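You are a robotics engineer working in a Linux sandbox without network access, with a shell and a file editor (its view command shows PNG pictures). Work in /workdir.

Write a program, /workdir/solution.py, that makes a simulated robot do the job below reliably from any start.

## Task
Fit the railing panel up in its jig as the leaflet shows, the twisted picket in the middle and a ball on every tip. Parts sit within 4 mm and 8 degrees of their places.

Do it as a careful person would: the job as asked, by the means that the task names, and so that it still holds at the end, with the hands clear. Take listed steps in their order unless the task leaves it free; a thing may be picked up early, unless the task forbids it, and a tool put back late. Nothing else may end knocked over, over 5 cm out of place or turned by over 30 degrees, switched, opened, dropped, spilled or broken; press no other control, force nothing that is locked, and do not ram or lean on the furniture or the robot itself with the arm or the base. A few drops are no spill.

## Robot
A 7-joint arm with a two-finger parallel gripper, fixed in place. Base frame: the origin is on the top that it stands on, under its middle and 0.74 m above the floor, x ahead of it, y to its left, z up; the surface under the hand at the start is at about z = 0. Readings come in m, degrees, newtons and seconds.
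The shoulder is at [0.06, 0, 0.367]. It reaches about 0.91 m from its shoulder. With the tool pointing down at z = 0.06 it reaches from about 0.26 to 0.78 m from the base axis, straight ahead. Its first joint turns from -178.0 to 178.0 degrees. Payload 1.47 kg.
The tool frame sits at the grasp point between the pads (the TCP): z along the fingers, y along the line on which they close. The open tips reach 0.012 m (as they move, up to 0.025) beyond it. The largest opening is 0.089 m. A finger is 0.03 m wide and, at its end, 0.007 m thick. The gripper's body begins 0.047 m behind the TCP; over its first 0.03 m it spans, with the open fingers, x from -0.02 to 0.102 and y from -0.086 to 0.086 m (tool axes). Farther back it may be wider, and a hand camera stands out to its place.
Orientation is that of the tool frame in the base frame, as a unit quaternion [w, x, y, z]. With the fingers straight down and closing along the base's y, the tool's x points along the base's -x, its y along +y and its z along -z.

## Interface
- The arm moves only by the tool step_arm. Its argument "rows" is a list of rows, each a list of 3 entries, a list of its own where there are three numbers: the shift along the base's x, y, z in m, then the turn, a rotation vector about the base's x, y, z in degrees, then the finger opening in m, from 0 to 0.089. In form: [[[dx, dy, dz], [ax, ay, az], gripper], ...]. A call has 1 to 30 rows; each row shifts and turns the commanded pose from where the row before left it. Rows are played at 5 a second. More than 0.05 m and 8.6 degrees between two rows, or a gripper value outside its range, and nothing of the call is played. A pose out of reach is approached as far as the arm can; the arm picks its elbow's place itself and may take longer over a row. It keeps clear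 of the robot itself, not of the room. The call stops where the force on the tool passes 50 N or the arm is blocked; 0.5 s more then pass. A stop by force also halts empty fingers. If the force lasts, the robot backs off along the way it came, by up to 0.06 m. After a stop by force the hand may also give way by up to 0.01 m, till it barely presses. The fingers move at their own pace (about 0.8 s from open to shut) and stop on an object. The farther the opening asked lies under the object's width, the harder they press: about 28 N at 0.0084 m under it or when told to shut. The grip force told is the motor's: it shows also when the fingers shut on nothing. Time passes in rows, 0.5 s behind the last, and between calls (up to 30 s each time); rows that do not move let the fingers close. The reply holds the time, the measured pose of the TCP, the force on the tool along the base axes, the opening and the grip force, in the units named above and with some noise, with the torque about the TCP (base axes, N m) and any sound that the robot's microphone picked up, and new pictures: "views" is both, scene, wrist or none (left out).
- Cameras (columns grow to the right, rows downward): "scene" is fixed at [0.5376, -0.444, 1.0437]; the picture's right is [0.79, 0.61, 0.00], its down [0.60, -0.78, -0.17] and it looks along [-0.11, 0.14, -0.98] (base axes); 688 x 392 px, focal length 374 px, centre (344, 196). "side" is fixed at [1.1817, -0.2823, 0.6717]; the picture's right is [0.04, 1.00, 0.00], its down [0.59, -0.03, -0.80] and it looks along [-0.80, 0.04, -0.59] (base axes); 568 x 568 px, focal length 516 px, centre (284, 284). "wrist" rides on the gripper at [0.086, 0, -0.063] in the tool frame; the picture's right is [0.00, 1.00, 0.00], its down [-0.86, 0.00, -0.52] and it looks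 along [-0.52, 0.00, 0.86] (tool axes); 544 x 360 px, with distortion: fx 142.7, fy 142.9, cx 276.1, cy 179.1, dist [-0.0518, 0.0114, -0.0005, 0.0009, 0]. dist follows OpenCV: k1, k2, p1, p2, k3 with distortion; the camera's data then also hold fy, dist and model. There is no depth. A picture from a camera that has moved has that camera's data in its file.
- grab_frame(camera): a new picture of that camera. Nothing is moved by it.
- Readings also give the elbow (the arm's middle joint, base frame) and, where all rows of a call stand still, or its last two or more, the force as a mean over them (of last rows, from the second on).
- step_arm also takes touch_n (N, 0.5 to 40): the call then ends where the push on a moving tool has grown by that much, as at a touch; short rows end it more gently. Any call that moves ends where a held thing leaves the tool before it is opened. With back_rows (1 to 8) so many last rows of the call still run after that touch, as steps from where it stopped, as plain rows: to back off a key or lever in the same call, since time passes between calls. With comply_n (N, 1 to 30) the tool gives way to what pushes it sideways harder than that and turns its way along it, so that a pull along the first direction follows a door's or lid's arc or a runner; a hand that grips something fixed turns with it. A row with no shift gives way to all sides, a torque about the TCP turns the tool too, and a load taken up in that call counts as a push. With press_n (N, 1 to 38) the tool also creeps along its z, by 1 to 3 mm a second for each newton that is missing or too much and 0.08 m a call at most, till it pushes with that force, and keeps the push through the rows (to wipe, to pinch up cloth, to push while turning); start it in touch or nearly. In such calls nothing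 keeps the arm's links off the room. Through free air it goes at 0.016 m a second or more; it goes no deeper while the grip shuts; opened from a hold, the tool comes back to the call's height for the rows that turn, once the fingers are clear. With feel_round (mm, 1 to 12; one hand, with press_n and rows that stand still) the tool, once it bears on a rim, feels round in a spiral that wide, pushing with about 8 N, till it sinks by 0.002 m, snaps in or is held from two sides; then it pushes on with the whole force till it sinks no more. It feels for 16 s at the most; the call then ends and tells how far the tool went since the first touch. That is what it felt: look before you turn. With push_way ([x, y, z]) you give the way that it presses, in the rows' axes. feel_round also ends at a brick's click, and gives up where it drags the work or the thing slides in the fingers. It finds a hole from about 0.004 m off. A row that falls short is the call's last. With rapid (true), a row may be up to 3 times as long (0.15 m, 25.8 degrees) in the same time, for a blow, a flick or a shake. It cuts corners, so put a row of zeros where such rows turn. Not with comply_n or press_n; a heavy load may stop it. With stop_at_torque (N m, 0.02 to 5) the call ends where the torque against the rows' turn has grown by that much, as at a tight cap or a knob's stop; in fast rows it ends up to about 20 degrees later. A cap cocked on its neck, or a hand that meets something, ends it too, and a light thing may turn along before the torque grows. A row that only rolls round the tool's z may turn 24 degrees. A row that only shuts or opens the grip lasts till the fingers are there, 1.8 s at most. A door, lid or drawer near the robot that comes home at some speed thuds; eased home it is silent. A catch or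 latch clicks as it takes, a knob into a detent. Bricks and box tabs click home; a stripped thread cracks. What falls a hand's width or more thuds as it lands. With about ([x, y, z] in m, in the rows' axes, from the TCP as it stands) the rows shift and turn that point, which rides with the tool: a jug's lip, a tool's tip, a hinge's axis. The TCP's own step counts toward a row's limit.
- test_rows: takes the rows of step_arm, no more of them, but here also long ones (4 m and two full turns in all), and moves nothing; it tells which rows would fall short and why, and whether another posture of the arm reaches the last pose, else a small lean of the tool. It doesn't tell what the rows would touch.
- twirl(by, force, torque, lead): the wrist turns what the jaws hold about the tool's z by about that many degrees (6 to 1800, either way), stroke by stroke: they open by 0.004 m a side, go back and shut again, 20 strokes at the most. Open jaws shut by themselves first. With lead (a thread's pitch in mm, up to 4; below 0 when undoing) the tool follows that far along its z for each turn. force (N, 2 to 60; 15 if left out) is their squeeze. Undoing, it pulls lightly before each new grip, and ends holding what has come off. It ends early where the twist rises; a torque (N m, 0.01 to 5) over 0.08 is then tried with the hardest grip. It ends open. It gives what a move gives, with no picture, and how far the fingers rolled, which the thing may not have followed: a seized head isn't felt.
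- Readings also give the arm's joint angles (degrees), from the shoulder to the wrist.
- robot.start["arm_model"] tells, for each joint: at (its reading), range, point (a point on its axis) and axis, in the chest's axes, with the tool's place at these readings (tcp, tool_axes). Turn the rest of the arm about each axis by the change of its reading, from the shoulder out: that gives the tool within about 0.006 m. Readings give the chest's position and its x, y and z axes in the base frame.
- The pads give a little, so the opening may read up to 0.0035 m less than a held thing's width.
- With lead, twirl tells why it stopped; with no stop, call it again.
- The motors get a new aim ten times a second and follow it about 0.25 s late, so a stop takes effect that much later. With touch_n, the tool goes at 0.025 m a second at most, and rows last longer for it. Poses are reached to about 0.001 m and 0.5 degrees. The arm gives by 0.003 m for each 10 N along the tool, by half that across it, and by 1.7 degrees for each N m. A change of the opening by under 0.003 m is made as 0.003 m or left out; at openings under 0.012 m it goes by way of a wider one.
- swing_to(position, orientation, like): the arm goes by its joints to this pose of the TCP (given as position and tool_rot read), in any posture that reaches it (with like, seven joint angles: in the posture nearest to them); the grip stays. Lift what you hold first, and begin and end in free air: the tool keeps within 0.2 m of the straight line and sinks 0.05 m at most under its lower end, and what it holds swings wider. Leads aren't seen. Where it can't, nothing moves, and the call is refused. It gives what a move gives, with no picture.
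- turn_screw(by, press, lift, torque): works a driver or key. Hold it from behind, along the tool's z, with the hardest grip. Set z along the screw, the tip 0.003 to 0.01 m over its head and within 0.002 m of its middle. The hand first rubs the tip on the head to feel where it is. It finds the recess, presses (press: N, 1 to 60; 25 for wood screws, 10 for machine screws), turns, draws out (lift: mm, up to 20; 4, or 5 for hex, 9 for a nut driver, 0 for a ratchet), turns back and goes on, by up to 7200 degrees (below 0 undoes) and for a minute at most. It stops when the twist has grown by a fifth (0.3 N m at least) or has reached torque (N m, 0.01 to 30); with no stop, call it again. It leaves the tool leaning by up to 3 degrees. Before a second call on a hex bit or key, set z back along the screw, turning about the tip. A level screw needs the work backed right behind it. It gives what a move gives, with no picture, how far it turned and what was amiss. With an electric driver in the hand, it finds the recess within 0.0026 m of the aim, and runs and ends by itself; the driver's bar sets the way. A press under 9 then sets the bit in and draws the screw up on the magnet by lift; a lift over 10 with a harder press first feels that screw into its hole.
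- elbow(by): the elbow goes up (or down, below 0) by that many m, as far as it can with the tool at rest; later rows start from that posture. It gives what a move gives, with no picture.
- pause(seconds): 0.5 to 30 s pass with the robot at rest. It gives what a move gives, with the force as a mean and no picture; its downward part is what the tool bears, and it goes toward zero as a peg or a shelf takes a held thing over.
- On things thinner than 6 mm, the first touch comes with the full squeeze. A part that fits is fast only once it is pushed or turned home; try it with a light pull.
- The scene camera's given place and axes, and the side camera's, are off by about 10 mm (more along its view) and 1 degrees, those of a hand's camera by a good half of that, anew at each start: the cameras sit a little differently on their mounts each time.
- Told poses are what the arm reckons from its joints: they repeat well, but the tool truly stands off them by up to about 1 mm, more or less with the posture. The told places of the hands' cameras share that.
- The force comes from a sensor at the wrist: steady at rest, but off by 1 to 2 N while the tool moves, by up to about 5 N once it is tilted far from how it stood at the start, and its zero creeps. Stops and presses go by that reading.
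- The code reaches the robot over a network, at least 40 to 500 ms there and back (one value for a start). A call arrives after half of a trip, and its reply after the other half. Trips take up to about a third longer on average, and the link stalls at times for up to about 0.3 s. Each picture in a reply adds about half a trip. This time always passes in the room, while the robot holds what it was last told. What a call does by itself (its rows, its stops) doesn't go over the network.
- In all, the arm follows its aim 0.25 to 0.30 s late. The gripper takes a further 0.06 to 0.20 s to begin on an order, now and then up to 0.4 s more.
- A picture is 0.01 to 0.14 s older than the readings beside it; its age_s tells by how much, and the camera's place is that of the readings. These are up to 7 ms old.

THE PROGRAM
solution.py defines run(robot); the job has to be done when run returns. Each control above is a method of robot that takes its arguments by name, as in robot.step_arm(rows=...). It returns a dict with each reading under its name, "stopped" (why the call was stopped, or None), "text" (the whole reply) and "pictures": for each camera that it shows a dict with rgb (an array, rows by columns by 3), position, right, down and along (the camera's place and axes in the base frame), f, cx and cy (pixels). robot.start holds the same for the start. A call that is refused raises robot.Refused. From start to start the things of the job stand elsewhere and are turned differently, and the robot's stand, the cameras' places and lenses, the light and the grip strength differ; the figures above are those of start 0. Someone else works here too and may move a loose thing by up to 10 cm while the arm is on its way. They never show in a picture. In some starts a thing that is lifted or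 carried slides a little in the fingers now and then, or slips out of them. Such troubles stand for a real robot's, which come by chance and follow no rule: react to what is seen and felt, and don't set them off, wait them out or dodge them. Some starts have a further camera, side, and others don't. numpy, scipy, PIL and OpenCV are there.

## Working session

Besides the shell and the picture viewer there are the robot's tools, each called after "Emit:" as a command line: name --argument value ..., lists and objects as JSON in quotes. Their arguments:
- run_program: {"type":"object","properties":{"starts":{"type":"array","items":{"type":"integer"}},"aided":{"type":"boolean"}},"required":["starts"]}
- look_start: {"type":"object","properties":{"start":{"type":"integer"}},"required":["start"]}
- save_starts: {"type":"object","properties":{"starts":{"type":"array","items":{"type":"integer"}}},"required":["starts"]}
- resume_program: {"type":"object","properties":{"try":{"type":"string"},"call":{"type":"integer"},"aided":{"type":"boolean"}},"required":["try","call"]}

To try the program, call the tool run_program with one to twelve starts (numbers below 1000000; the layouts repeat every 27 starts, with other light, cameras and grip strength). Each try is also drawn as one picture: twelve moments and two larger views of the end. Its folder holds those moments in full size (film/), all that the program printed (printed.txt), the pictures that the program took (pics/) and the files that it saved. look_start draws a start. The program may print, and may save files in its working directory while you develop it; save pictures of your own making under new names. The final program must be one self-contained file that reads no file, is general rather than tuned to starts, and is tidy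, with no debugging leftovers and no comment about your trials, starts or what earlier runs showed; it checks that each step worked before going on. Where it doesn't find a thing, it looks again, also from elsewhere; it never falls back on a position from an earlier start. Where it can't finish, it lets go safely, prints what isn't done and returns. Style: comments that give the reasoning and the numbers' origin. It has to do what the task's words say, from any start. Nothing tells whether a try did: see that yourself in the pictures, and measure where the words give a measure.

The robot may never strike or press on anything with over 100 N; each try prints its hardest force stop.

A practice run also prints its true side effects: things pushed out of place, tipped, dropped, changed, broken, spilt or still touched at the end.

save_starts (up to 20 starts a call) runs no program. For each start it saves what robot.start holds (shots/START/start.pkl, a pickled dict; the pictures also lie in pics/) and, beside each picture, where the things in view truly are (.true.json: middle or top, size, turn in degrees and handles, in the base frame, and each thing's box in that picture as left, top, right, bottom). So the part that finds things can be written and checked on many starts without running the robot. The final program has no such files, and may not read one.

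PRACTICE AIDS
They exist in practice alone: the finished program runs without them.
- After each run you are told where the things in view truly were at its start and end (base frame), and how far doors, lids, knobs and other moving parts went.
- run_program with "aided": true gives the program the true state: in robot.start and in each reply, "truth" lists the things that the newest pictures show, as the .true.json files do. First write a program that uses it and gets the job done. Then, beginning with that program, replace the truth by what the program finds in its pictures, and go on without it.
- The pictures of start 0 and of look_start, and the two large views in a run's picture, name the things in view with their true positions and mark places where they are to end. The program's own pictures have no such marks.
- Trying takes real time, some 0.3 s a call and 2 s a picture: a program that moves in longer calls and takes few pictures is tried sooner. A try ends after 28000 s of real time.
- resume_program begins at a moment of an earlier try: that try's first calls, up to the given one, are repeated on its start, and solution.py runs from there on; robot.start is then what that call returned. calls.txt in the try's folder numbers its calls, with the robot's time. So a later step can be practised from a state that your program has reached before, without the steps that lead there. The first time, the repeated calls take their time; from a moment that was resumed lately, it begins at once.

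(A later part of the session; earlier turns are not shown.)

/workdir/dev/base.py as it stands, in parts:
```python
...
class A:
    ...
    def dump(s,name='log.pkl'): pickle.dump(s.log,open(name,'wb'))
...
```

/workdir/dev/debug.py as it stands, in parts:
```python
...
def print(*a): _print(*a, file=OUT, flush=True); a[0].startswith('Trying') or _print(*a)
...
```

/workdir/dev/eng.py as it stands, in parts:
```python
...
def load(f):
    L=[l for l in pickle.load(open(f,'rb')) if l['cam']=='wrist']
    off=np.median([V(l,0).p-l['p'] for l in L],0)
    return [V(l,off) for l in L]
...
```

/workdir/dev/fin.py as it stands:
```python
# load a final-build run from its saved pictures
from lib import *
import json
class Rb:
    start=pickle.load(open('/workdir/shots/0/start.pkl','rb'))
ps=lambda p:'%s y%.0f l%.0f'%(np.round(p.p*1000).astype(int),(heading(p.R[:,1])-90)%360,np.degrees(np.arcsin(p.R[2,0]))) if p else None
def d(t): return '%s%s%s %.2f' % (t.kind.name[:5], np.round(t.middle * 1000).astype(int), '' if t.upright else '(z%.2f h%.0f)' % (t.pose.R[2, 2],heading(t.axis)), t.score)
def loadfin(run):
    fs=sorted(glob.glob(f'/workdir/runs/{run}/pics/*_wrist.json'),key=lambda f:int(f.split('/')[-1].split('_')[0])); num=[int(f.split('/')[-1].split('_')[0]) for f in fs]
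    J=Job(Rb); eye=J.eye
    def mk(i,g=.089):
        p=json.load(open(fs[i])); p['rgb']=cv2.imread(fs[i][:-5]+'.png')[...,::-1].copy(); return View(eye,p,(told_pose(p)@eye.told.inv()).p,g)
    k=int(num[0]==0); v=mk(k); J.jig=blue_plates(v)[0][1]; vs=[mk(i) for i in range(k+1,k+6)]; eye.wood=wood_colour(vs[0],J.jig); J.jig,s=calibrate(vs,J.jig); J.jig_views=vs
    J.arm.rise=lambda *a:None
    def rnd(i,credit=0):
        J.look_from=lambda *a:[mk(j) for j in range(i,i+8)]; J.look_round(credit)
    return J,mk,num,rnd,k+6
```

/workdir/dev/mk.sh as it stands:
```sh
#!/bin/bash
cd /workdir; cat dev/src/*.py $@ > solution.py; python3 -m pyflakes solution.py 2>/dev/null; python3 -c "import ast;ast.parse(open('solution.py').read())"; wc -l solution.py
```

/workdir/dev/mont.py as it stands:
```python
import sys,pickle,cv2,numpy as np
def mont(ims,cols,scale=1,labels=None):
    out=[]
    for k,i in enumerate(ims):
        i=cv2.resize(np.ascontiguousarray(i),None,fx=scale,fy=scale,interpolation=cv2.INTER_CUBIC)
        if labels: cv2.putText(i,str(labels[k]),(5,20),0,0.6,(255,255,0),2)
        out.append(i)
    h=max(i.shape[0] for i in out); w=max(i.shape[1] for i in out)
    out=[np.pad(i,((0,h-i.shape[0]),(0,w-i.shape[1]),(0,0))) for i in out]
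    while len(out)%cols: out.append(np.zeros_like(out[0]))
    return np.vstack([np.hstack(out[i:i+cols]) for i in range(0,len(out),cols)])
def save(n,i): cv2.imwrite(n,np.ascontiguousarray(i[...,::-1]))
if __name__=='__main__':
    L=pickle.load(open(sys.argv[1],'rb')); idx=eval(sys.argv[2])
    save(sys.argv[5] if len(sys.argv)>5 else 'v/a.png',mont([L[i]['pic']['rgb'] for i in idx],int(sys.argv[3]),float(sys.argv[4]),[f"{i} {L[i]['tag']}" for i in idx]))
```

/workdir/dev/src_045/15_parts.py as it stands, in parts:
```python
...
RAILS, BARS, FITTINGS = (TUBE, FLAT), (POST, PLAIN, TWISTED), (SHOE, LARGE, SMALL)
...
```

Emit:
run_program --starts '[226,230,219,217]' --aided true

```text
start 226: the program ran to its end; ended at 8873 s after 4649 calls; force stops 0; side effects: none; picture: runs/049_start226/film.png
truly, at the start (base frame, m): punched tube rail middle [0.427, -0.347, 0.01], turned -4.0 degrees; punched flat rail middle [0.472, -0.422, 0.016], turned -4.0 degrees; end post middle [0.17, -0.374, 0.098], turned 0.0 degrees; end post middle [0.17, -0.324, 0.098], turned 0.0 degrees; plain picket middle [0.17, -0.274, 0.094], turned 0.0 degrees; twisted picket middle [0.17, -0.224, 0.094], turned 0.0 degrees; plain picket middle [0.17, -0.174, 0.094], turned 0.0 degrees; cast picket shoe middle [0.673, -0.384, 0.012], turned 0.0 degrees; cast picket shoe middle [0.742, -0.401, 0.012], turned -34.0 degrees; large ball finial middle [0.678, -0.294, 0.026], turned 1.0 degrees; small ball finial middle [0.655, -0.213, 0.02], turned 0.0 degrees; small ball finial middle [0.752, -0.178, 0.02], turned -19.0 degrees; small ball finial middle [0.679, -0.137, 0.02], turned 0.0 degrees; large ball finial middle [0.761, -0.315, 0.026], turned -19.0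 degrees; leaflet middle [0.421, -0.033, 0.133], turned 13.0 degrees
truly, at the end (base frame, m): punched tube rail middle [0.43, -0.263, 0.024], turned 0.0 degrees; punched flat rail middle [0.472, -0.428, 0.016], turned 1.0 degrees; end post middle [0.676, -0.321, 0.01], turned 149.0 degrees; end post middle [0.61, -0.124, 0.01], turned -120.0 degrees; plain picket middle [0.17, -0.274, 0.094], turned 0.0 degrees; twisted picket middle [0.17, -0.224, 0.094], turned 0.0 degrees; plain picket middle [0.17, -0.174, 0.094], turned 0.0 degrees; cast picket shoe middle [0.49, -0.365, 0.012], turned 0.0 degrees; cast picket shoe middle [0.43, -0.365, 0.012], turned -10.0 degrees; large ball finial middle [0.513, -0.166, 0.026], turned -90.0 degrees; small ball finial middle [0.644, -0.198, 0.02], turned 23.0 degrees; small ball finial middle [0.752, -0.178, 0.02], turned -19.0 degrees; small ball finial middle [0.679, -0.137, 0.02], turned 0.0 degrees; large ball finial middle [0.558, -0.075, 0.017], turned -2.0 degrees; leaflet middle [0.408, 0.012, 0.133], turned 24.0 degrees
Not fitted: end post, end post, plain picket, twisted picket, plain picket, shoe, shoe, flat rail, large ball, large ball, small ball, small ball, small ball

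start 230: the program ran to its end; ended at 928 s after 477 calls; force stops 0; side effects: none; picture: runs/049_start230/film.png
truly, at the start (base frame, m): punched tube rail middle [0.466, -0.395, 0.01], turned -6.0 degrees; punched flat rail middle [0.342, -0.471, 0.011], turned -4.0 degrees; end post middle [0.17, -0.374, 0.098], turned 0.0 degrees; end post middle [0.17, -0.324, 0.098], turned 0.0 degrees; plain picket middle [0.17, -0.274, 0.094], turned 0.0 degrees; twisted picket middle [0.17, -0.224, 0.094], turned 0.0 degrees; plain picket middle [0.17, -0.174, 0.094], turned 0.0 degrees; cast picket shoe middle [0.667, -0.395, 0.012], turned -30.0 degrees; cast picket shoe middle [0.799, -0.272, 0.012], turned 5.0 degrees; large ball finial middle [0.651, -0.302, 0.026], turned 6.0 degrees; small ball finial middle [0.561, -0.114, 0.02], turned 13.0 degrees; small ball finial middle [0.63, -0.128, 0.02], turned 7.0 degrees; small ball finial middle [0.726, -0.206, 0.02], turned -31.0 degrees; large ball finial middle [0.735, -0.294, 0.026], turned -25.0 degrees
truly, at the end (base frame, m): punched tube rail middle [0.43, -0.264, 0.018], turned 0.0 degrees; punched flat rail middle [0.43, -0.265, 0.172], turned 180.0 degrees; end post middle [0.3, -0.264, 0.098], turned 3.0 degrees; end post middle [0.56, -0.265, 0.098], turned 3.0 degrees; plain picket middle [0.495, -0.264, 0.098], turned 2.0 degrees; twisted picket middle [0.43, -0.264, 0.098], turned 2.0 degrees; plain picket middle [0.365, -0.264, 0.098], turned 2.0 degrees; cast picket shoe middle [0.364, -0.264, 0.04], turned -90.0 degrees; cast picket shoe middle [0.495, -0.265, 0.04], turned -89.0 degrees; large ball finial middle [0.3, -0.265, 0.202], turned -87.0 degrees; small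 ball finial middle [0.365, -0.265, 0.196], turned -88.0 degrees; small ball finial middle [0.43, -0.265, 0.196], turned -88.0 degrees; small ball finial middle [0.495, -0.264, 0.196], turned -88.0 degrees; large ball finial middle [0.56, -0.264, 0.202], turned -89.0 degrees
The panel is fitted up.

start 219: the program ran to its end; ended at 1225 s after 555 calls; force stops 0; side effects: none; picture: runs/049_start219/film.png
truly, at the start (base frame, m): punched tube rail middle [0.386, -0.377, 0.01], turned -3.0 degrees; punched flat rail middle [0.346, -0.471, 0.011], turned -4.0 degrees; end post middle [0.17, -0.374, 0.098], turned 0.0 degrees; end post middle [0.17, -0.324, 0.098], turned 0.0 degrees; plain picket middle [0.17, -0.274, 0.094], turned 0.0 degrees; twisted picket middle [0.17, -0.224, 0.094], turned 0.0 degrees; plain picket middle [0.17, -0.174, 0.094], turned 0.0 degrees; cast picket shoe middle [0.572, -0.409, 0.012], turned 3.0 degrees; cast picket shoe middle [0.631, -0.461, 0.012], turned 8.0 degrees; large ball finial middle [0.674, -0.305, 0.026], turned 9.0 degrees; small ball finial middle [0.563, -0.114, 0.02], turned -14.0 degrees; small ball finial middle [0.752, -0.193, 0.02], turned 7.0 degrees; small ball finial middle [0.616, -0.169, 0.02], turned -17.0 degrees; large ball finial middle [0.747, -0.302, 0.026], turned 0.0 degrees; leaflet middle [0.556, 0.103, 0.133], turned 10.0 degrees
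truly, at the end (base frame, m): punched tube rail middle [0.429, -0.264, 0.018], turned 0.0 degrees; punched flat rail middle [0.43, -0.264, 0.172], turned -180.0 degrees; end post middle [0.3, -0.265, 0.098], turned 2.0 degrees; end post middle [0.56, -0.264, 0.098], turned 3.0 degrees; plain picket middle [0.494, -0.264, 0.098], turned 3.0 degrees; twisted picket middle [0.43, -0.264, 0.098], turned 3.0 degrees; plain picket middle [0.364, -0.264, 0.098], turned 3.0 degrees; cast picket shoe middle [0.495, -0.265, 0.04], turned -88.0 degrees; cast picket shoe middle [0.365, -0.264, 0.04], turned -91.0 degrees; large ball finial middle [0.56, -0.264, 0.202], turned -88.0 degrees; small ball finial middle [0.365, -0.265, 0.196], turned -88.0 degrees; small ball finial middle [0.495, -0.265, 0.196], turned 93.0 degrees; small ball finial middle [0.43, -0.264, 0.196], turned -88.0 degrees; large ball finial middle [0.299, -0.265, 0.202], turned -89.0 degrees
The panel is fitted up.

start 217: the program ran to its end; ended at 1002 s after 459 calls; force stops 0; side effects: none; picture: runs/049_start217/film.png
truly, at the start (base frame, m): punched tube rail middle [0.413, -0.355, 0.01], turned -6.0 degrees; punched flat rail middle [0.429, -0.447, 0.016], turned 2.0 degrees; end post middle [0.17, -0.374, 0.098], turned 0.0 degrees; end post middle [0.17, -0.324, 0.098], turned 0.0 degrees; plain picket middle [0.17, -0.274, 0.094], turned 0.0 degrees; twisted picket middle [0.17, -0.224, 0.094], turned 0.0 degrees; plain picket middle [0.17, -0.174, 0.094], turned 0.0 degrees; cast picket shoe middle [0.607, -0.374, 0.012], turned -21.0 degrees; cast picket shoe middle [0.724, -0.396, 0.012], turned -39.0 degrees; large ball finial middle [0.666, -0.296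, 0.026], turned 1.0 degrees; small ball finial middle [0.572, -0.169, 0.02], turned 23.0 degrees; small ball finial middle [0.779, -0.263, 0.02], turned 13.0 degrees; small ball finial middle [0.736, -0.178, 0.02], turned 20.0 degrees; large ball finial middle [0.718, -0.292, 0.026], turned 1.0 degrees; leaflet middle [0.49, 0.003, 0.133], turned -6.0 degrees
truly, at the end (base frame, m): punched tube rail middle [0.43, -0.264, 0.018], turned 0.0 degrees; punched flat rail middle [0.43, -0.264, 0.172], turned 0.0 degrees; end post middle [0.3, -0.264, 0.098], turned 3.0 degrees; end post middle [0.56, -0.264, 0.098], turned 3.0 degrees; plain picket middle [0.495, -0.264, 0.098], turned 2.0 degrees; twisted picket middle [0.43, -0.264, 0.098], turned 3.0 degrees; plain picket middle [0.365, -0.264, 0.098], turned 2.0 degrees; cast picket shoe middle [0.365, -0.264, 0.04], turned -87.0 degrees; cast picket shoe middle [0.495, -0.264, 0.04], turned -88.0 degrees; large ball finial middle [0.3, -0.264, 0.202], turned -87.0 degrees; small ball finial middle [0.365, -0.265, 0.196], turned -88.0 degrees; small ball finial middle [0.43, -0.264, 0.196], turned -88.0 degrees; small ball finial middle [0.495, -0.265, 0.196], turned -88.0 degrees; large ball finial middle [0.56, -0.264, 0.202], turned -87.0 degrees; leaflet middle [0.49, 0.003, 0.133], turned -6.0 degrees
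The panel is fitted up.
```

```bash
cd /workdir; grep -c "development only" solution.py; head -75 runs/049_start226/dbg.txt | cut -c1-200; echo ...; grep -n "LEAFLET" runs/049_start2*/dbg.txt | cut -c1-120
```

```text
1
[c1 v-1] LEAFLET [421. -33. 133.] 13.0
[c14 v5] jig [ 429.1 -263.5   -0.5] -0.00 mount [-3.7  0.5  3.9]
[c33 v13] ROUND 32s kept 0 of 0; missing 0; end p[ 169 -324  99] 0.94; end p[ 169 -374  99] 0.88; plain[ 169 -273  96] 0.87; plain[ 169 -173  96] 0.68; twist[ 169 -223  96] 0.68; flat [ 471 -422  17] 
[c33 v13] FETCH t=70 tube [ 427 -347  10] 0.74 cost 3 [ 427 -347   25] y175 l0
[c37 v14]    track 0.86 holes 0.71 roll 0 d [0.  0.6 0. ] err[-0.1  1.1  0. ] tilt 0
[c38 v15]    track 0.78 holes 0.59 roll 0 d [-0.5 -0.   0. ] err[-0.6  1.   0. ] tilt 0
[c40 v16]    track 0.75 holes 0.71 roll 0 d [-2.2 -0.1  0. ] err[-2.8  0.9  0. ] tilt 0
[c41 v16]    width 30.0
[c44 v16] STOP swing_to the held thing left the tool; the commanded pose is now the measured one
Trying again: the held thing left the tool; the commanded pose is now the measured one
[c45 v16] STOP step_arm stopped in row 1: the held thing left the tool; the commanded pose is now the measured one
[c48 v17]    inplace 0.49 tube rail [ 0.  -1.3  1.1]
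[c66 v25] ROUND 1s kept 13 of 13; missing 0; 
[c66 v25]    UNSEEN punched tube rail [0.43, -0.265, 0.025] 0.0 33
[c66 v25] FETCH t=166 large[ 760 -314  35] 1.04 cost 16 [ 763 -315   36] y158 l16
[c71 v26]    track 1.00  d [-1.4 -0.3 -0. ] err[-2.   0.3  1.2] tilt 0
[c72 v27]    track 1.02  d [-0.6  0.7  0. ] err[-2.6  1.   1.2] tilt 0
[c74 v28]    track 0.86  d [ 0.6 -0.1 -0.1] err[-2.1  0.9  1.2] tilt 0
[c75 v28]    width 35.6
[c80 v28]    set_down  dz 40.3 [ 571 -165   76] y150 l16
[c82 v28]    set_down  dz 4.7 [ 571 -164   40] y150 l16
[c84 v28] LAID 0s large[ 569 -164  35] 1.00
[c84 v28] FETCH t=202 shoe[ 741 -400  12] 1.08 cost 22 [ 738 -399   29] y152 l22
[c88 v29]    track 1.00  d [ 0.   0.1 -0. ] err[-0.6  0.7 -0.1] tilt 0
[c89 v30]    track 0.98  d [-0.8  0.7  0. ] err[-1.4  1.4 -0.1] tilt 0
[c91 v31]    track 0.97  d [-0.  -0.4  0.1] err[-1.4  1.   0. ] tilt 0
[c92 v31]    width 28.8
[c93 v31] STOP step_arm stopped in row 4: the held thing left the tool; the commanded pose is now the measured one
Trying again: stopped in row 4: the held thing left the tool; the commanded pose is now the measured one
[c94 v31] STOP step_arm stopped in row 1: the held thing left the tool; the commanded pose is now the measured one
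[c114 v39] ROUND 2s kept 12 of 12; missing 0; shoe[ 728 -401  12] 1.00
[c114 v39]    UNSEEN punched tube rail [0.43, -0.265, 0.025] 0.0 33
[c114 v39] FETCH t=261 shoe[ 728 -401  12] 1.00 cost 22 [ 725 -400   29] y151 l22
[c119 v40]    track 1.00  d [ 0.   0.3 -0. ] err[-0.8  1.2  0. ] tilt 0
[c120 v41]    track 0.98  d [-0.4  0.2  0. ] err[-1.2  1.4  0. ] tilt 0
[c122 v42]    track 0.93  d [-0.2 -0.2  0.1] err[-1.4  1.2  0.1] tilt 0
[c123 v42]    width 28.8
[c127 v42]    set_down  dz 39.8 [ 546 -362   70] y150 l22
[c129 v42]    set_down  dz -0.0 [ 547 -363   30] y150 l22
[c131 v42] LAID 0s shoe[ 549 -364  12] 1.00
[c131 v42] FETCH t=299 end p[ 169 -324  99] 0.94 cost 72 [ 169 -323  165] y360 l0
[c134 v43]    track 0.89  d [ 0.9 -0.1 -0.3] err[-0.1  0.1  0.5] tilt 0
[c135 v44]    track 0.85  d [ 1.4  0.2 -0.2] err[0.3 0.4 0.6] tilt 0
[c137 v45]    track 0.86  d [2.7 0.3 0.1] err[1.7 0.5 0.9] tilt 0
[c138 v45]    width 20.0
[c143 v46]    held 0.70 d [-1.8  0.  -0.1] [ 0.3  0.5 -0. ] err[0.5 0.6 1.1] tilt 0
[c145 v46]    fit_bar  dz 8.5 [ 542 -264  194] y360 l-0
[c148 v46] STOP swing_to the held thing left the tool; the commanded pose is now the measured one
Trying again: the held thing left the tool; the commanded pose is now the measured one
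[c153 v47]    NOT IN PLACE 0.08 end post [-1.  -0.3 -0.1]
[c156 v48]    NOT IN PLACE 0.13 end post [ 2.9 -0.   0.1]
[c160 v49]    NOT IN PLACE 0.24 end post [ 0.1  0.1 -0. ]
[c180 v57] ROUND 11s kept 12 of 12; missing 1; 
[c180 v57]    UNSEEN punched tube rail [0.43, -0.265, 0.025] 0.0 33
[c180 v57]    UNSEEN end post [0.566, -0.193, 0.09] -7.0 0
[c180 v57] FETCH t=390 end p[ 169 -374  99] 0.94 cost 0 [ 169 -374  165] y360 l0
[c183 v58]    track 0.89  d [ 1.2 -0.4 -0.6] err[ 0.4 -0.2  0.5] tilt 0
[c184 v59]    track 0.89  d [ 1.7  0.1 -0.8] err[0.9 0.4 0.2] tilt 0
[c186 v60]    track 0.74  d [ 2.2  0.4 -0.3] err[1.4 0.6 0.7] tilt 0
[c187 v60]    width 20.0
[c192 v61]    held 0.72 d [-1.3  0.   0.2] [ 0.4  0.4 -0. ] err[0.7 0.5 0.9] tilt 0
[c194 v61]    fit_bar  dz 8.8 [ 543 -263  194] y360 l-0
[c198 v62]    held 0.64 d [-1.4 -0.   0. ] [-0.5 -0.9 -0. ] err[ 1.5  0.4 -8.5] tilt 1
[c200 v62]    fit_bar  dz 0.0 [ 543 -263  194] y360 l1
[c205 v62]    insert (0, 0) dz 11.9 [ 557 -262  186] y0 l0
[c211 v62]    insert (1, 0) dz 15.7 [ 559 -262  190] y0 l1
[c216 v62]    insert (-1, 0) dz 18.1 [ 555 -263  192] y360 l1
[c222 v62]    insert (0, 1) dz 11.7 [ 558 -260  186] y0 l1
[c227 v62]    insert (0, -1) dz 20.2 [ 558 -265  194] y360 l0
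[c233 v62]    insert (2, 0) dz 18.3 [ 561 -262  192] y360 l1
[c238 v62]    insert (-2, 0) dz 19.1 [ 551 -263  193] y360 l1
[c242 v62] LEAFLET [408.  12. 133.] 24.0
[c242 v63]    held 0.66 d [-1.   0.  -0.1] [ 0.6 -0.5 -0.1] err[ 2.   0.6 -5.8] tilt 0
[c244 v63]    fit_bar  dz 2.6 [ 542 -264  196] y360 l1
[c247 v63]    insert (0, 0) dz 13.5 [ 557 -264  187] y360 l1
...
runs/049_start217/dbg.txt:1:[c1 v-1] LEAFLET [490.   3. 133.] -6.0
runs/049_start219/dbg.txt:1:[c1 v-1] LEAFLET [556. 103. 133.] 10.0
runs/049_start226/dbg.txt:1:[c1 v-1] LEAFLET [421. -33. 133.] 13.0
runs/049_start226/dbg.txt:72:[c242 v62] LEAFLET [408.  12. 133.] 24.0
runs/049_start230/dbg.txt:1:[c11 v3] LEAFLET [609. 202. 133.] 0.0
```

View /workdir/runs/049_start226/film.png

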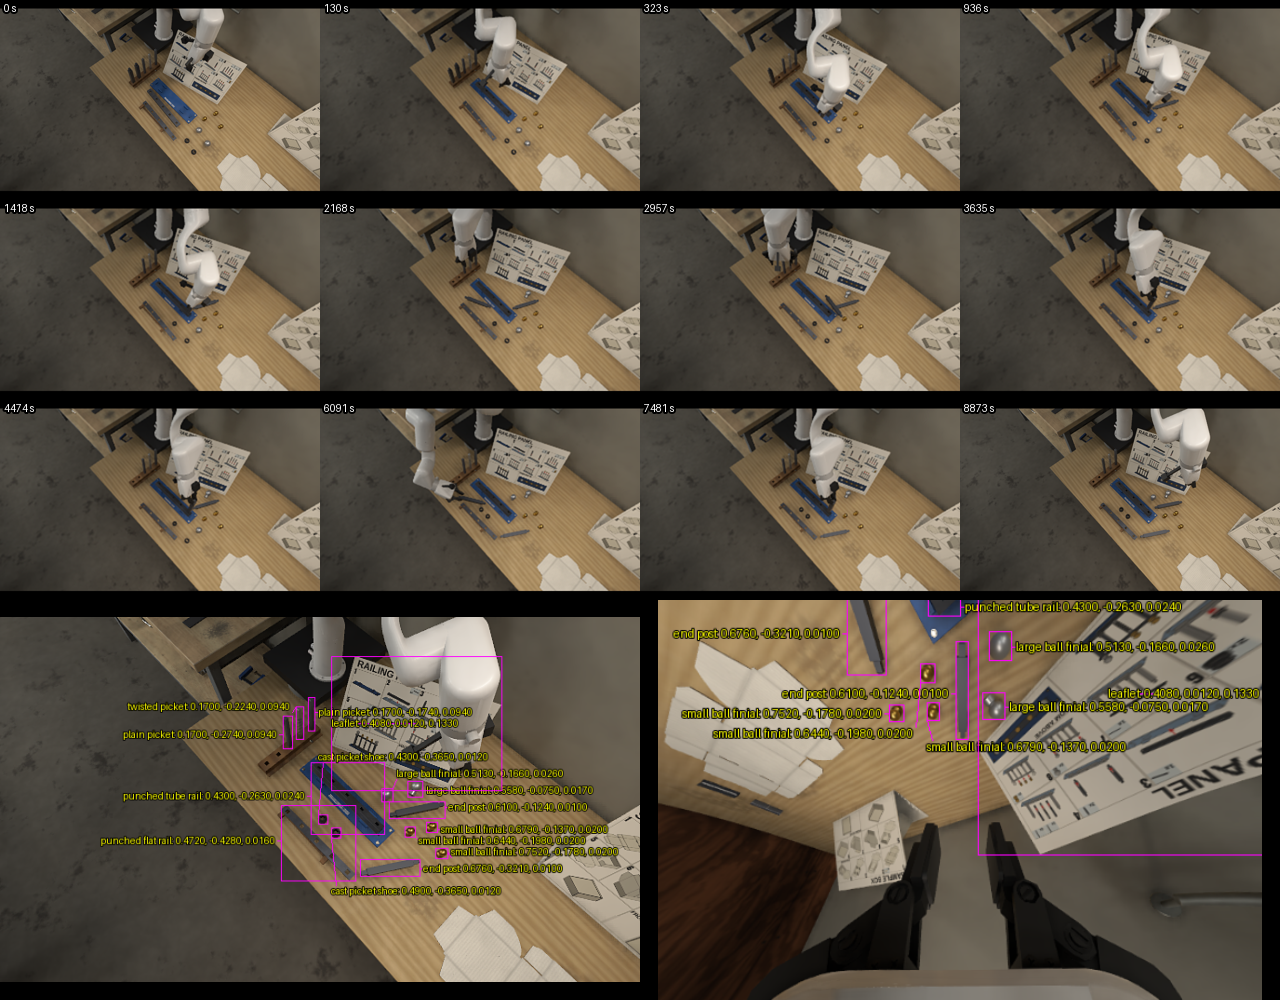

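```bash
cd /workdir/dev; export OMP_NUM_THREADS=1; ls -la ../runs/049_start226/log.pkl; python3 - <<'E'
import pickle
L=pickle.load(open('/workdir/runs/049_start226/log.pkl','rb')); print(len(L))
pickle.dump(L,open('/workdir/runs/049_start226/log_full.pkl','wb')) if 0 else 0
from mont import mont,save
idx=[17,47,50,51,62,63]
save('/tmp/a.png',mont([L[i]['pic']['rgb'] for i in idx],3,1.0,[f"{i} {L[i]['tag']}" for i in idx]))
for i in (50,61,62,63):
    print(i,[(t['name'][:12],t['centre'],t['tilt']) for t in L[i]['truth'] if 'post' in t['name'] or 'leaf' in t['name']])
pickle.dump(L[:140],open('/tmp/l226.pkl','wb'))
E
sed -n 186,244p ../runs/049_start226/joints.txt | cut -c1-150 | awk 'NR<16 || NR>50'; grep -c "Trying" ../runs/049_start226/dbg.txt; grep "Trying" ../runs/049_start226/dbg.txt | cut -c1-80 | sort | uniq -c
```

```text
-rw-r--r-- 1 agent agent 370403501 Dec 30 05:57 ../runs/049_start226/log.pkl
627
50 [('end post', [0.17, -0.374, 0.098], 0), ('end post', [0.566, -0.193, 0.09], 0), ('leaflet', [0.421, -0.033, 0.133], 0)]
61 [('end post', [0.559, -0.324, 0.167], 0), ('end post', [0.566, -0.193, 0.09], 0), ('leaflet', [0.421, -0.033, 0.133], 0)]
62 [('end post', [0.559, -0.324, 0.177], 1), ('end post', [0.566, -0.193, 0.09], 0), ('leaflet', [0.421, -0.033, 0.133], 0)]
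63 [('end post', [0.558, -0.204, 0.175], 0), ('end post', [0.597, -0.135, 0.01], 90), ('leaflet', [0.408, 0.012, 0.133], 0)]
186 step_arm 415.6 [ 169 -373  165] [-71   2  -3 145   0  33 106]  g39.6 F [-0.4 -0.1 -0.4]
187 step_arm 417.8 [ 169 -374  165] [-71   2  -3 145   0  33 106]  g20.0 F [-0.1 -0.4 -0.3]
188 step_arm 419.4 [ 169 -374  206] [-70  -4  -4 144   0  40 106]  g20.0 F [-0.4  0.  -5.2]
189 step_arm 420.6 [ 169 -373  235] [-70  -8  -4 142  -1  46 107]  g20.0 F [-0.4 -0.3 -4.9]
190 swing_to 422.3 [ 356 -401  248] [-51  11  -2 117   0  52 127] [0 0 0 0 0 0 0] g20.0 F [-0.4  0.2 -5.1]
191 swing_to 424.5 [ 557 -324  235] [-31  29  -3  93   2  58 146] [ 2  0 -2  0  2  0 -1] g20.0 F [-0.5  0.  -4.9]
192 step_arm 426.5 [ 558 -324  234] [-31  29  -3  93   2  58 146]  g20.0 F [-0.8  0.3 -5. ]
193 step_arm 427.9 [ 543 -264  235] [-27  21  -2 106   2  54 150]  g20.0 F [-0.5 -0.1 -5.2]
194 step_arm 432.6 [ 543 -263  194] [-26  24  -2 108   2  48 150]  g20.0 F [-0.5  0.  -5. ]
195 step_arm 433.7 [ 543 -264  206] [-26  23  -3 107   2  50 150]  g20.0 F [-0.3  0.4 -5.3]
196 step_arm 435.2 [ 543 -264  244] [-26  20  -3 105   2  55 150]  g20.0 F [-0.6 -0.1 -5.6]
197 swing_to 436.6 [ 557 -324  243] [-31  28  -2  93   2  59 146] [ 2  0 -2  0  1  0 -1] g20.0 F [-0.4  0.  -5.4]
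198 step_arm 437.8 [ 557 -324  244] [-31  28  -2  93   2  59 146]  g20.0 F [-0.6  0.1 -5.1]
199 step_arm 439.3 [ 543 -263  244] [-26  20  -2 104   0  56 151]  g20.0 F [-0.3 -0.1 -5.2]
200 step_arm 444.6 [ 543 -263  194] [-26  24  -3 107   1  49 151]  g20.0 F [-0.2  0.3 -4.9]
236 step_arm 501.1 [ 552 -263  203] [-23  25  -6 105   2  50 151]  g20.0 F [-0.2  0.  -5.3]
237 step_arm 502.7 [ 552 -264  202] [-23  25  -6 105   3  51 150]  g20.0 F [-0.3 -0.1 -5.3]
238 step_arm 505.1 [ 551 -263  193] [-23  26  -6 105   3  50 150]  g20.0 F [-0.1  0.9 -4.6]
239 step_arm 506.1 [ 551 -264  202] [-23  25  -6 105   3  51 150]  g20.0 F [-0.4  0.1 -5.2]
240 step_arm 507.6 [ 551 -264  244] [-23  22  -6 102   3  57 150]  g20.0 F [-0.4 -0.1 -5.6]
241 swing_to 508.7 [ 557 -204  244] [-21  18  -2 108   1  55 157] [ 1  0 -2  0  1  0 -1] g20.0 F [-0.2 -0.2 -5.5]
242 step_arm 509.9 [ 557 -203  244] [-20  18  -2 108   0  55 158]  g20.0 F [-0.4 -0.2 -5.2]
243 step_arm 511.3 [ 543 -264  244] [-25  21  -4 104   2  57 150]  g20.0 F [-0.4  0.1 -5.2]
244 step_arm 516.4 [ 542 -264  196] [-24  25  -5 106   2  50 150]  g20.0 F [-0.2  0.  -5.2]
32
      2 Trying again: stopped in row 4: the held thing left the tool; the commanded pose
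     18 Trying again: the end post does not go in
      2 Trying again: the end post is not in its place
      1 Trying again: the fingers met something beside the end post
      7 Trying again: the held thing left the tool; the commanded pose is now the measur
      2 Trying again: there is no room to set the large ball down
```

View /tmp/a.png

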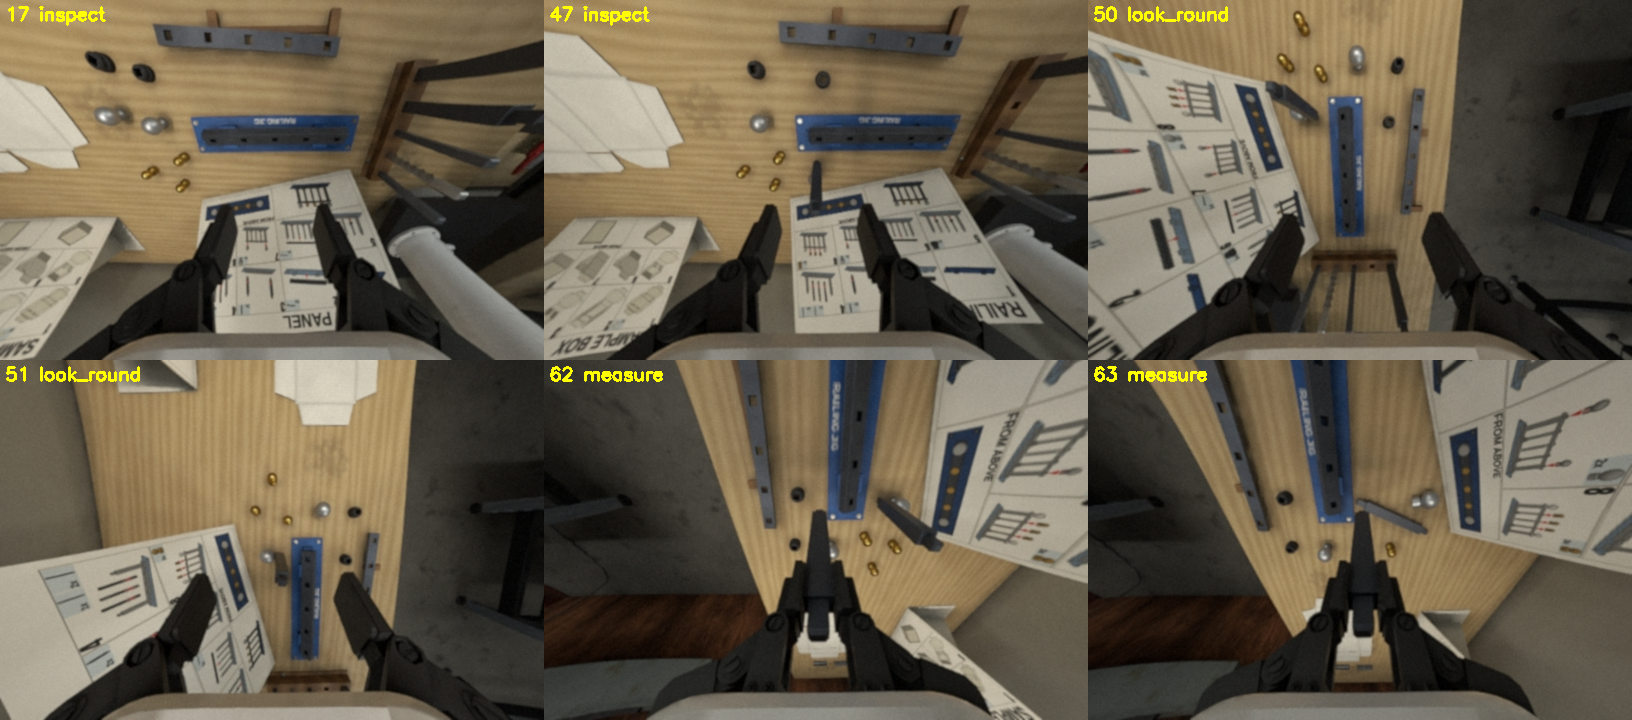

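```bash
cd /workdir; python3 - <<'E'
import glob,re,collections,numpy as np
S=collections.defaultdict(list); prev=''
for f in sorted(glob.glob('runs/*/dbg.txt')):
    if f[5:8]<'035': continue
    after=False
    for l in open(f):
        if l.startswith('Trying'): after=True
        if 'FETCH' in l: after=False
        m=re.search(r'(inplace|NOT IN PLACE) ([\d.]+) ([a-z ]+?) (\[.*\])',l)
        if m:
            S[m[3],m[1],after].append(float(m[2]))
            if after and m[1]=='inplace': print(f[5:-8],l.strip())
for k,v in sorted(S.items()): print(k,len(v),np.percentile(v,[0,5,25,50,100]).round(2))
E
grep -n "UNSEEN" runs/0[34]*/dbg.txt | grep -E "post|picket" | awk '{print $1,$4,$5,$6,$7,$8,$9,$10}' | sed 's/dbg.txt:[0-9]*:\[c[0-9]*//' | uniq | head -30; sed -n 1,200p runs/049_start219/dbg.txt | grep -B6 -A4 "Trying" | head -40 | cut -c1-170; cat dev/res.py
```

```text
038_start56 [c337 v62]    inplace 0.41 end post [ 4.9 -3.5 -0. ]
049_start226 [c48 v17]    inplace 0.49 tube rail [ 0.  -1.3  1.1]
('end post', 'NOT IN PLACE', False) 6 [0.1  0.1  0.11 0.11 0.13]
('end post', 'NOT IN PLACE', True) 94 [0.04 0.08 0.09 0.11 0.24]
('end post', 'inplace', False) 91 [0.52 0.56 0.6  0.62 0.7 ]
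('end post', 'inplace', True) 1 [0.41 0.41 0.41 0.41 0.41]
('flat rail', 'NOT IN PLACE', True) 3 [0.16 0.16 0.16 0.16 0.19]
('flat rail', 'inplace', False) 43 [0.52 0.52 0.55 0.57 0.61]
('large ball', 'NOT IN PLACE', True) 3 [0.08 0.09 0.14 0.2  0.22]
('large ball', 'inplace', False) 166 [0.57 0.64 0.75 0.81 0.99]
('plain picket', 'NOT IN PLACE', False) 9 [0.08 0.08 0.08 0.12 0.15]
('plain picket', 'NOT IN PLACE', True) 75 [0.05 0.08 0.1  0.13 0.24]
('plain picket', 'inplace', False) 93 [0.56 0.57 0.59 0.62 0.69]
('shoe', 'NOT IN PLACE', True) 69 [0.01 0.06 0.11 0.31 0.61]
('shoe', 'inplace', False) 91 [0.42 0.53 0.65 0.73 0.87]
('small ball', 'NOT IN PLACE', True) 45 [0.06 0.07 0.08 0.09 0.17]
('small ball', 'inplace', False) 248 [0.77 0.86 0.9  0.92 1.  ]
('tube rail', 'NOT IN PLACE', True) 3 [0.07 0.07 0.08 0.09 0.11]
('tube rail', 'inplace', False) 46 [0.65 0.67 0.69 0.71 0.77]
('tube rail', 'inplace', True) 1 [0.49 0.49 0.49 0.49 0.49]
('twisted picket', 'NOT IN PLACE', True) 6 [0.09 0.1  0.12 0.14 0.16]
('twisted picket', 'inplace', False) 47 [0.49 0.54 0.58 0.61 0.66]
runs/030_start23/ plain picket [0.17, -0.174, 0.094] 0.0 0
runs/038_start56/ end post [0.504, -0.323, 0.027] 15.0 76
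runs/038_start56/ end post [0.505, -0.324, 0.027] 14.0 76
runs/038_start56/ end post [0.505, -0.325, 0.027] 16.0 76
runs/038_start56/ end post [0.5, -0.328, 0.026] 10.0 77
runs/038_start56/ end post [0.5, -0.33, 0.026] 10.0 77
runs/038_start56/ end post [0.499, -0.331, 0.026] 11.0 77
runs/038_start56/ plain picket [0.556, -0.328, 0.023] -150.0 101
runs/038_start56/ end post [0.499, -0.331, 0.026] 11.0 77
runs/038_start56/ plain picket [0.578, -0.371, 0.01] -147.0 93
runs/038_start56/ end post [0.499, -0.331, 0.026] 11.0 77
runs/038_start56/ end post [0.498, -0.331, 0.026] 12.0 77
runs/038_start56/ plain picket [0.502, -0.268, 0.118] 180.0 180
runs/038_start56/ end post [0.498, -0.331, 0.026] 12.0 77
runs/038_start56/ plain picket [0.502, -0.268, 0.118] 180.0 180
runs/038_start56/ end post [0.498, -0.331, 0.026] 12.0 77
runs/038_start56/ plain picket [0.502, -0.268, 0.118] 180.0 180
runs/038_start56/ end post [0.498, -0.331, 0.026] 12.0 77
runs/038_start56/ plain picket [0.502, -0.268, 0.118] 180.0 180
runs/038_start56/ end post [0.498, -0.331, 0.026] 12.0 77
runs/038_start56/ plain picket [0.502, -0.268, 0.118] 180.0 180
runs/038_start56/ end post [0.498, -0.331, 0.026] 12.0 77
runs/038_start56/ plain picket [0.502, -0.268, 0.118] 180.0 180
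runs/038_start56/ end post [0.498, -0.331, 0.026] 12.0 77
runs/038_start56/ plain picket [0.502, -0.268, 0.118] 180.0 180
runs/038_start56/ end post [0.498, -0.331, 0.026] 12.0 77
runs/038_start56/ plain picket [0.502, -0.268, 0.118] 180.0 180
runs/038_start56/ end post [0.5, -0.331, 0.026] 12.0 77
runs/038_start56/ plain picket [0.503, -0.268, 0.118] -178.0 180
runs/038_start56/ end post [0.5, -0.331, 0.026] 12.0 77
[c393 v85]    track 1.00  d [-0.1 -0.5 -0. ] err[-0.1  0.4  0.6] tilt 0
[c394 v86]    track 1.00  d [ 0.7 -0.1  0. ] err[0.6 0.3 0.6] tilt 0
[c396 v87]    track 0.95  d [-1.  -0.  -0.1] err[-0.4  0.3  0.4] tilt 0
[c397 v87]    width 24.0
[c400 v87] TEXT swing_to heard: thud
[c400 v87] STOP swing_to the held thing left the tool; the commanded pose is now the measured one
Trying again: the held thing left the tool; the commanded pose is now the measured one
[c405 v88]    NOT IN PLACE 0.06 small ball [0.1 0.1 0.1]
[c408 v89]    NOT IN PLACE 0.14 small ball [ 3.2 -0.2  0.1]
[c412 v90]    NOT IN PLACE 0.09 small ball [-0.5  0.2  0.2]
[c430 v98] ROUND 2s kept 0 of 0; missing 0; small[ 527 -189  13](z0.00 h-54) 0.95
--
[c446 v101] LAID 2s small[ 469 -164  12](z0.00 h30) 1.00
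[c446 v101] FETCH t=1010 small[ 469 -164  12](z0.00 h30) 1.00 cost 0 [ 477 -160   27] y30 l55
[c450 v102]    track 0.97  d [-0.8 -0.2 -0. ] err[ 0.2 -0.5  0. ] tilt 90
[c451 v103]    track 1.00  d [ 0.3  0.5 -0. ] err[ 0.5 -0.  -0. ] tilt 90
[c456 v104]    track 0.86  d [ 0.2 -0.   0. ] err[ 0.7 -0.   0. ] tilt 90
[c457 v104]    width 23.7
Trying again: it found no way there; nothing moved
[c471 v105]    NOT IN PLACE 0.07 small ball [0.4 0.1 0.1]
[c474 v106]    NOT IN PLACE 0.07 small ball [-0.7 -0.7 -0.1]
[c478 v107]    NOT IN PLACE 0.09 small ball [-0.8 -0.4 -0.3]
[c498 v115] ROUND 3s kept 0 of 0; missing 0; small[ 468 -164  13](z0.00 h30) 0.96
# res.py RUN CALL [extra python] : build solution.py to go on from that call
import sys,pickle,os,numpy as np
run,call=sys.argv[1],int(sys.argv[2]); L=pickle.load(open(f'/workdir/runs/{run}/log.pkl','rb')); c=pickle.load(open(f'/workdir/runs/{run}/cal.pkl','rb'))
l=[x for x in L if x['call']>=call and x['tag']!='inspect'][0]
def plain(x):
    if isinstance(x,dict): return {k:plain(v) for k,v in x.items()}
    if isinstance(x,(list,tuple)): return [plain(v) for v in x]
    return x.tolist() if hasattr(x,'tolist') else x
c['fitted']=l['fitted']; print(c['fitted'])
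open('/tmp/res_opt.py','w').write('RESUME = %r\n%s\n'%(plain(c),'\n'.join(sys.argv[3:])))
os.system('/workdir/dev/mk.sh /tmp/res_opt.py dev/debug.py')
```

```bash
cd /workdir/dev; export OMP_NUM_THREADS=1; sed -n 452,472p ../runs/049_start219/joints.txt | cut -c1-140; grep -A12 "no way there" ../runs/049_start219/dbg.txt | cut -c1-150; grep -l "no way there" ../runs/0[34]*/dbg.txt ../runs/04*/printed.txt; python3 - <<'E'
from fin import *
J,mk,num,rnd,i0=loadfin('046_start219'); rnd(i0); print([d(t) for t in J.loose if t.kind in RAILS])
idx=list(range(i0+8,i0+12)); print([(num[i],ps(mk(i).tool)) for i in idx])
k=[i for i in range(i0+8,i0+14) if abs(mk(i).tool.p[2]-.297)<.004][0]
J.loose=[]; rnd(k); print([d(t) for t in J.loose if t.kind in RAILS])
E
```

```text
452 step_arm 1021.4 [ 505 -144   50] [ -3  64  -2  74 -25  92 158]  g40.3 F [-0.2 -0.3  0.5]
453 step_arm 1023.0 [ 506 -143   50] [ -3  64  -2  74 -25  92 157]  g40.3 F [ 0.1 -0.4  0.5]
454 step_arm 1024.5 [ 505 -144   50] [ -3  64  -2  73 -25  92 158]  g40.3 F [ 0.1 -0.7  0.5]
455 step_arm 1026.1 [ 505 -144   50] [ -3  64  -2  74 -25  92 157]  g40.3 F [ 0.  -0.6  0.2]
456 step_arm 1029.4 [ 476 -159   27] [ -5  62  -1  82 -27  86 160]  g40.3 F [ 0.3 -1.   0.6]
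457 step_arm 1031.8 [ 476 -159   27] [ -5  62  -1  82 -27  86 160]  g23.7 F [-0.2 -0.5  0.6]
458 step_arm 1033.5 [ 505 -143   50] [ -3  64  -1  74 -26  92 158]  g23.7 F [ 0.2 -0.2 -0.5]
459 step_arm 1035.2 [ 506 -143   78] [ -3  60  -1  76 -26  94 157]  g23.7 F [ 0.  -0.9 -0.3]
461 step_arm 1037.1 [ 505 -143  108] [ -3  56  -2  78 -25  95 156]  g23.7 F [-0.1 -0.7 -0.9]
462 step_arm 1038.3 [ 505 -143  108] [ -3  56  -2  78 -25  95 156]  g23.7 F [-0.1 -0.9 -0.6]
463 swing_to 1039.5 [ 505 -143  108] [ -3  56  -2  78 -25  95 156] [0 0 0 0 0 0 0] g23.7 F [-0.2 -0.7 -0.7]
464 step_arm 1041.2 [ 505 -144   50] [ -2  63  -2  74 -25  91 157]  g23.7 F [ 0.  -0.8 -0.5]
465 step_arm 1044.1 [ 476 -159   28] [ -5  62  -2  82 -27  85 159]  g23.7 F [ 0.  -0.7 -0.3]
466 step_arm 1046.2 [ 476 -159   28] [ -5  62  -2  82 -27  85 159]  g37.1 F [ 0.1 -0.5  0.7]
467 step_arm 1048.0 [ 511 -139   56] [ -2  64  -2  72 -25  93 157]  g37.1 F [-0.3 -0.5  0.5]
468 step_arm 1050.4 [ 512 -139  270] [  0  42  -3  74 -26 111 148]  g60.5 F [ 0.  -0.3  0.3]
469 swing_to 1052.5 [ 507 -197  249] [-15  26  -3  94 -12  83 103] [ 1  0 -1  0  0  0  0] g60.5 F [ 0.8  0.4 -0.4]
470 swing_to 1054.5 [ 495 -264  270] [-30  10  -2 114   0  56  58] [ 1  0 -1  0  0  0  0] g60.5 F [-0.3 -0.5 -0.9]
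471 step_arm 1055.9 [ 495 -264  270] [-30  11  -2 114   0  56  58]  g60.5 F [-0.3 -0.7 -0.8]
472 step_arm 1057.3 [ 494 -264  280] [-30  10  -2 113   0  57  58]  g60.5 F [-0.1 -0.4 -0.6]
473 swing_to 1059.4 [ 494 -224  280] [-27   6   0 117   0  56  63] [0 0 0 0 0 0 0] g60.5 F [ 0.1 -0.7 -0.8]
Trying again: it found no way there; nothing moved
[c471 v105]    NOT IN PLACE 0.07 small ball [0.4 0.1 0.1]
[c474 v106]    NOT IN PLACE 0.07 small ball [-0.7 -0.7 -0.1]
[c478 v107]    NOT IN PLACE 0.09 small ball [-0.8 -0.4 -0.3]
[c498 v115] ROUND 3s kept 0 of 0; missing 0; small[ 468 -164  13](z0.00 h30) 0.96
[c498 v115] FETCH t=1110 small[ 468 -164  13](z0.00 h30) 0.96 cost 0 [ 476 -160   28] y30 l55
[c504 v116]    track 0.97  d [ 0.6 -0.3 -0.1] err[ 0.3 -0.8  0.8] tilt 90
[c505 v117]    track 1.00  d [ 0.5  0.5 -0. ] err[ 0.8 -0.3  0.8] tilt 90
[c507 v118]    track 0.89  d [-0.1  0.  -0. ] err[ 0.7 -0.3  0.8] tilt 90
[c508 v118]    width 23.7
[c511 v118]    set_down  dz 39.7 [ 524 -144   78] y180 l-35
[c513 v118]    set_down  dz 0.9 [ 525 -145   39] y180 l-35
[c515 v118] LAID 0s small[ 509 -144  29] 1.00
../runs/031_start51/dbg.txt
../runs/049_start219/dbg.txt
['tube [ 387 -376   10] 0.76', 'flat [ 347 -470   10](z0.85 h176) 0.68']
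[(50, '[ 386 -377  143] y177 l0'), (51, '[ 386 -377   83] y177 l0'), (56, '[ 470 -344  298] y180 l20'), (58, '[ 640 -224  298] y180 l25')]
['tube [ 438 -334   10] 0.85', 'flat [ 347 -470   11](z0.78 h176) 0.67']
```

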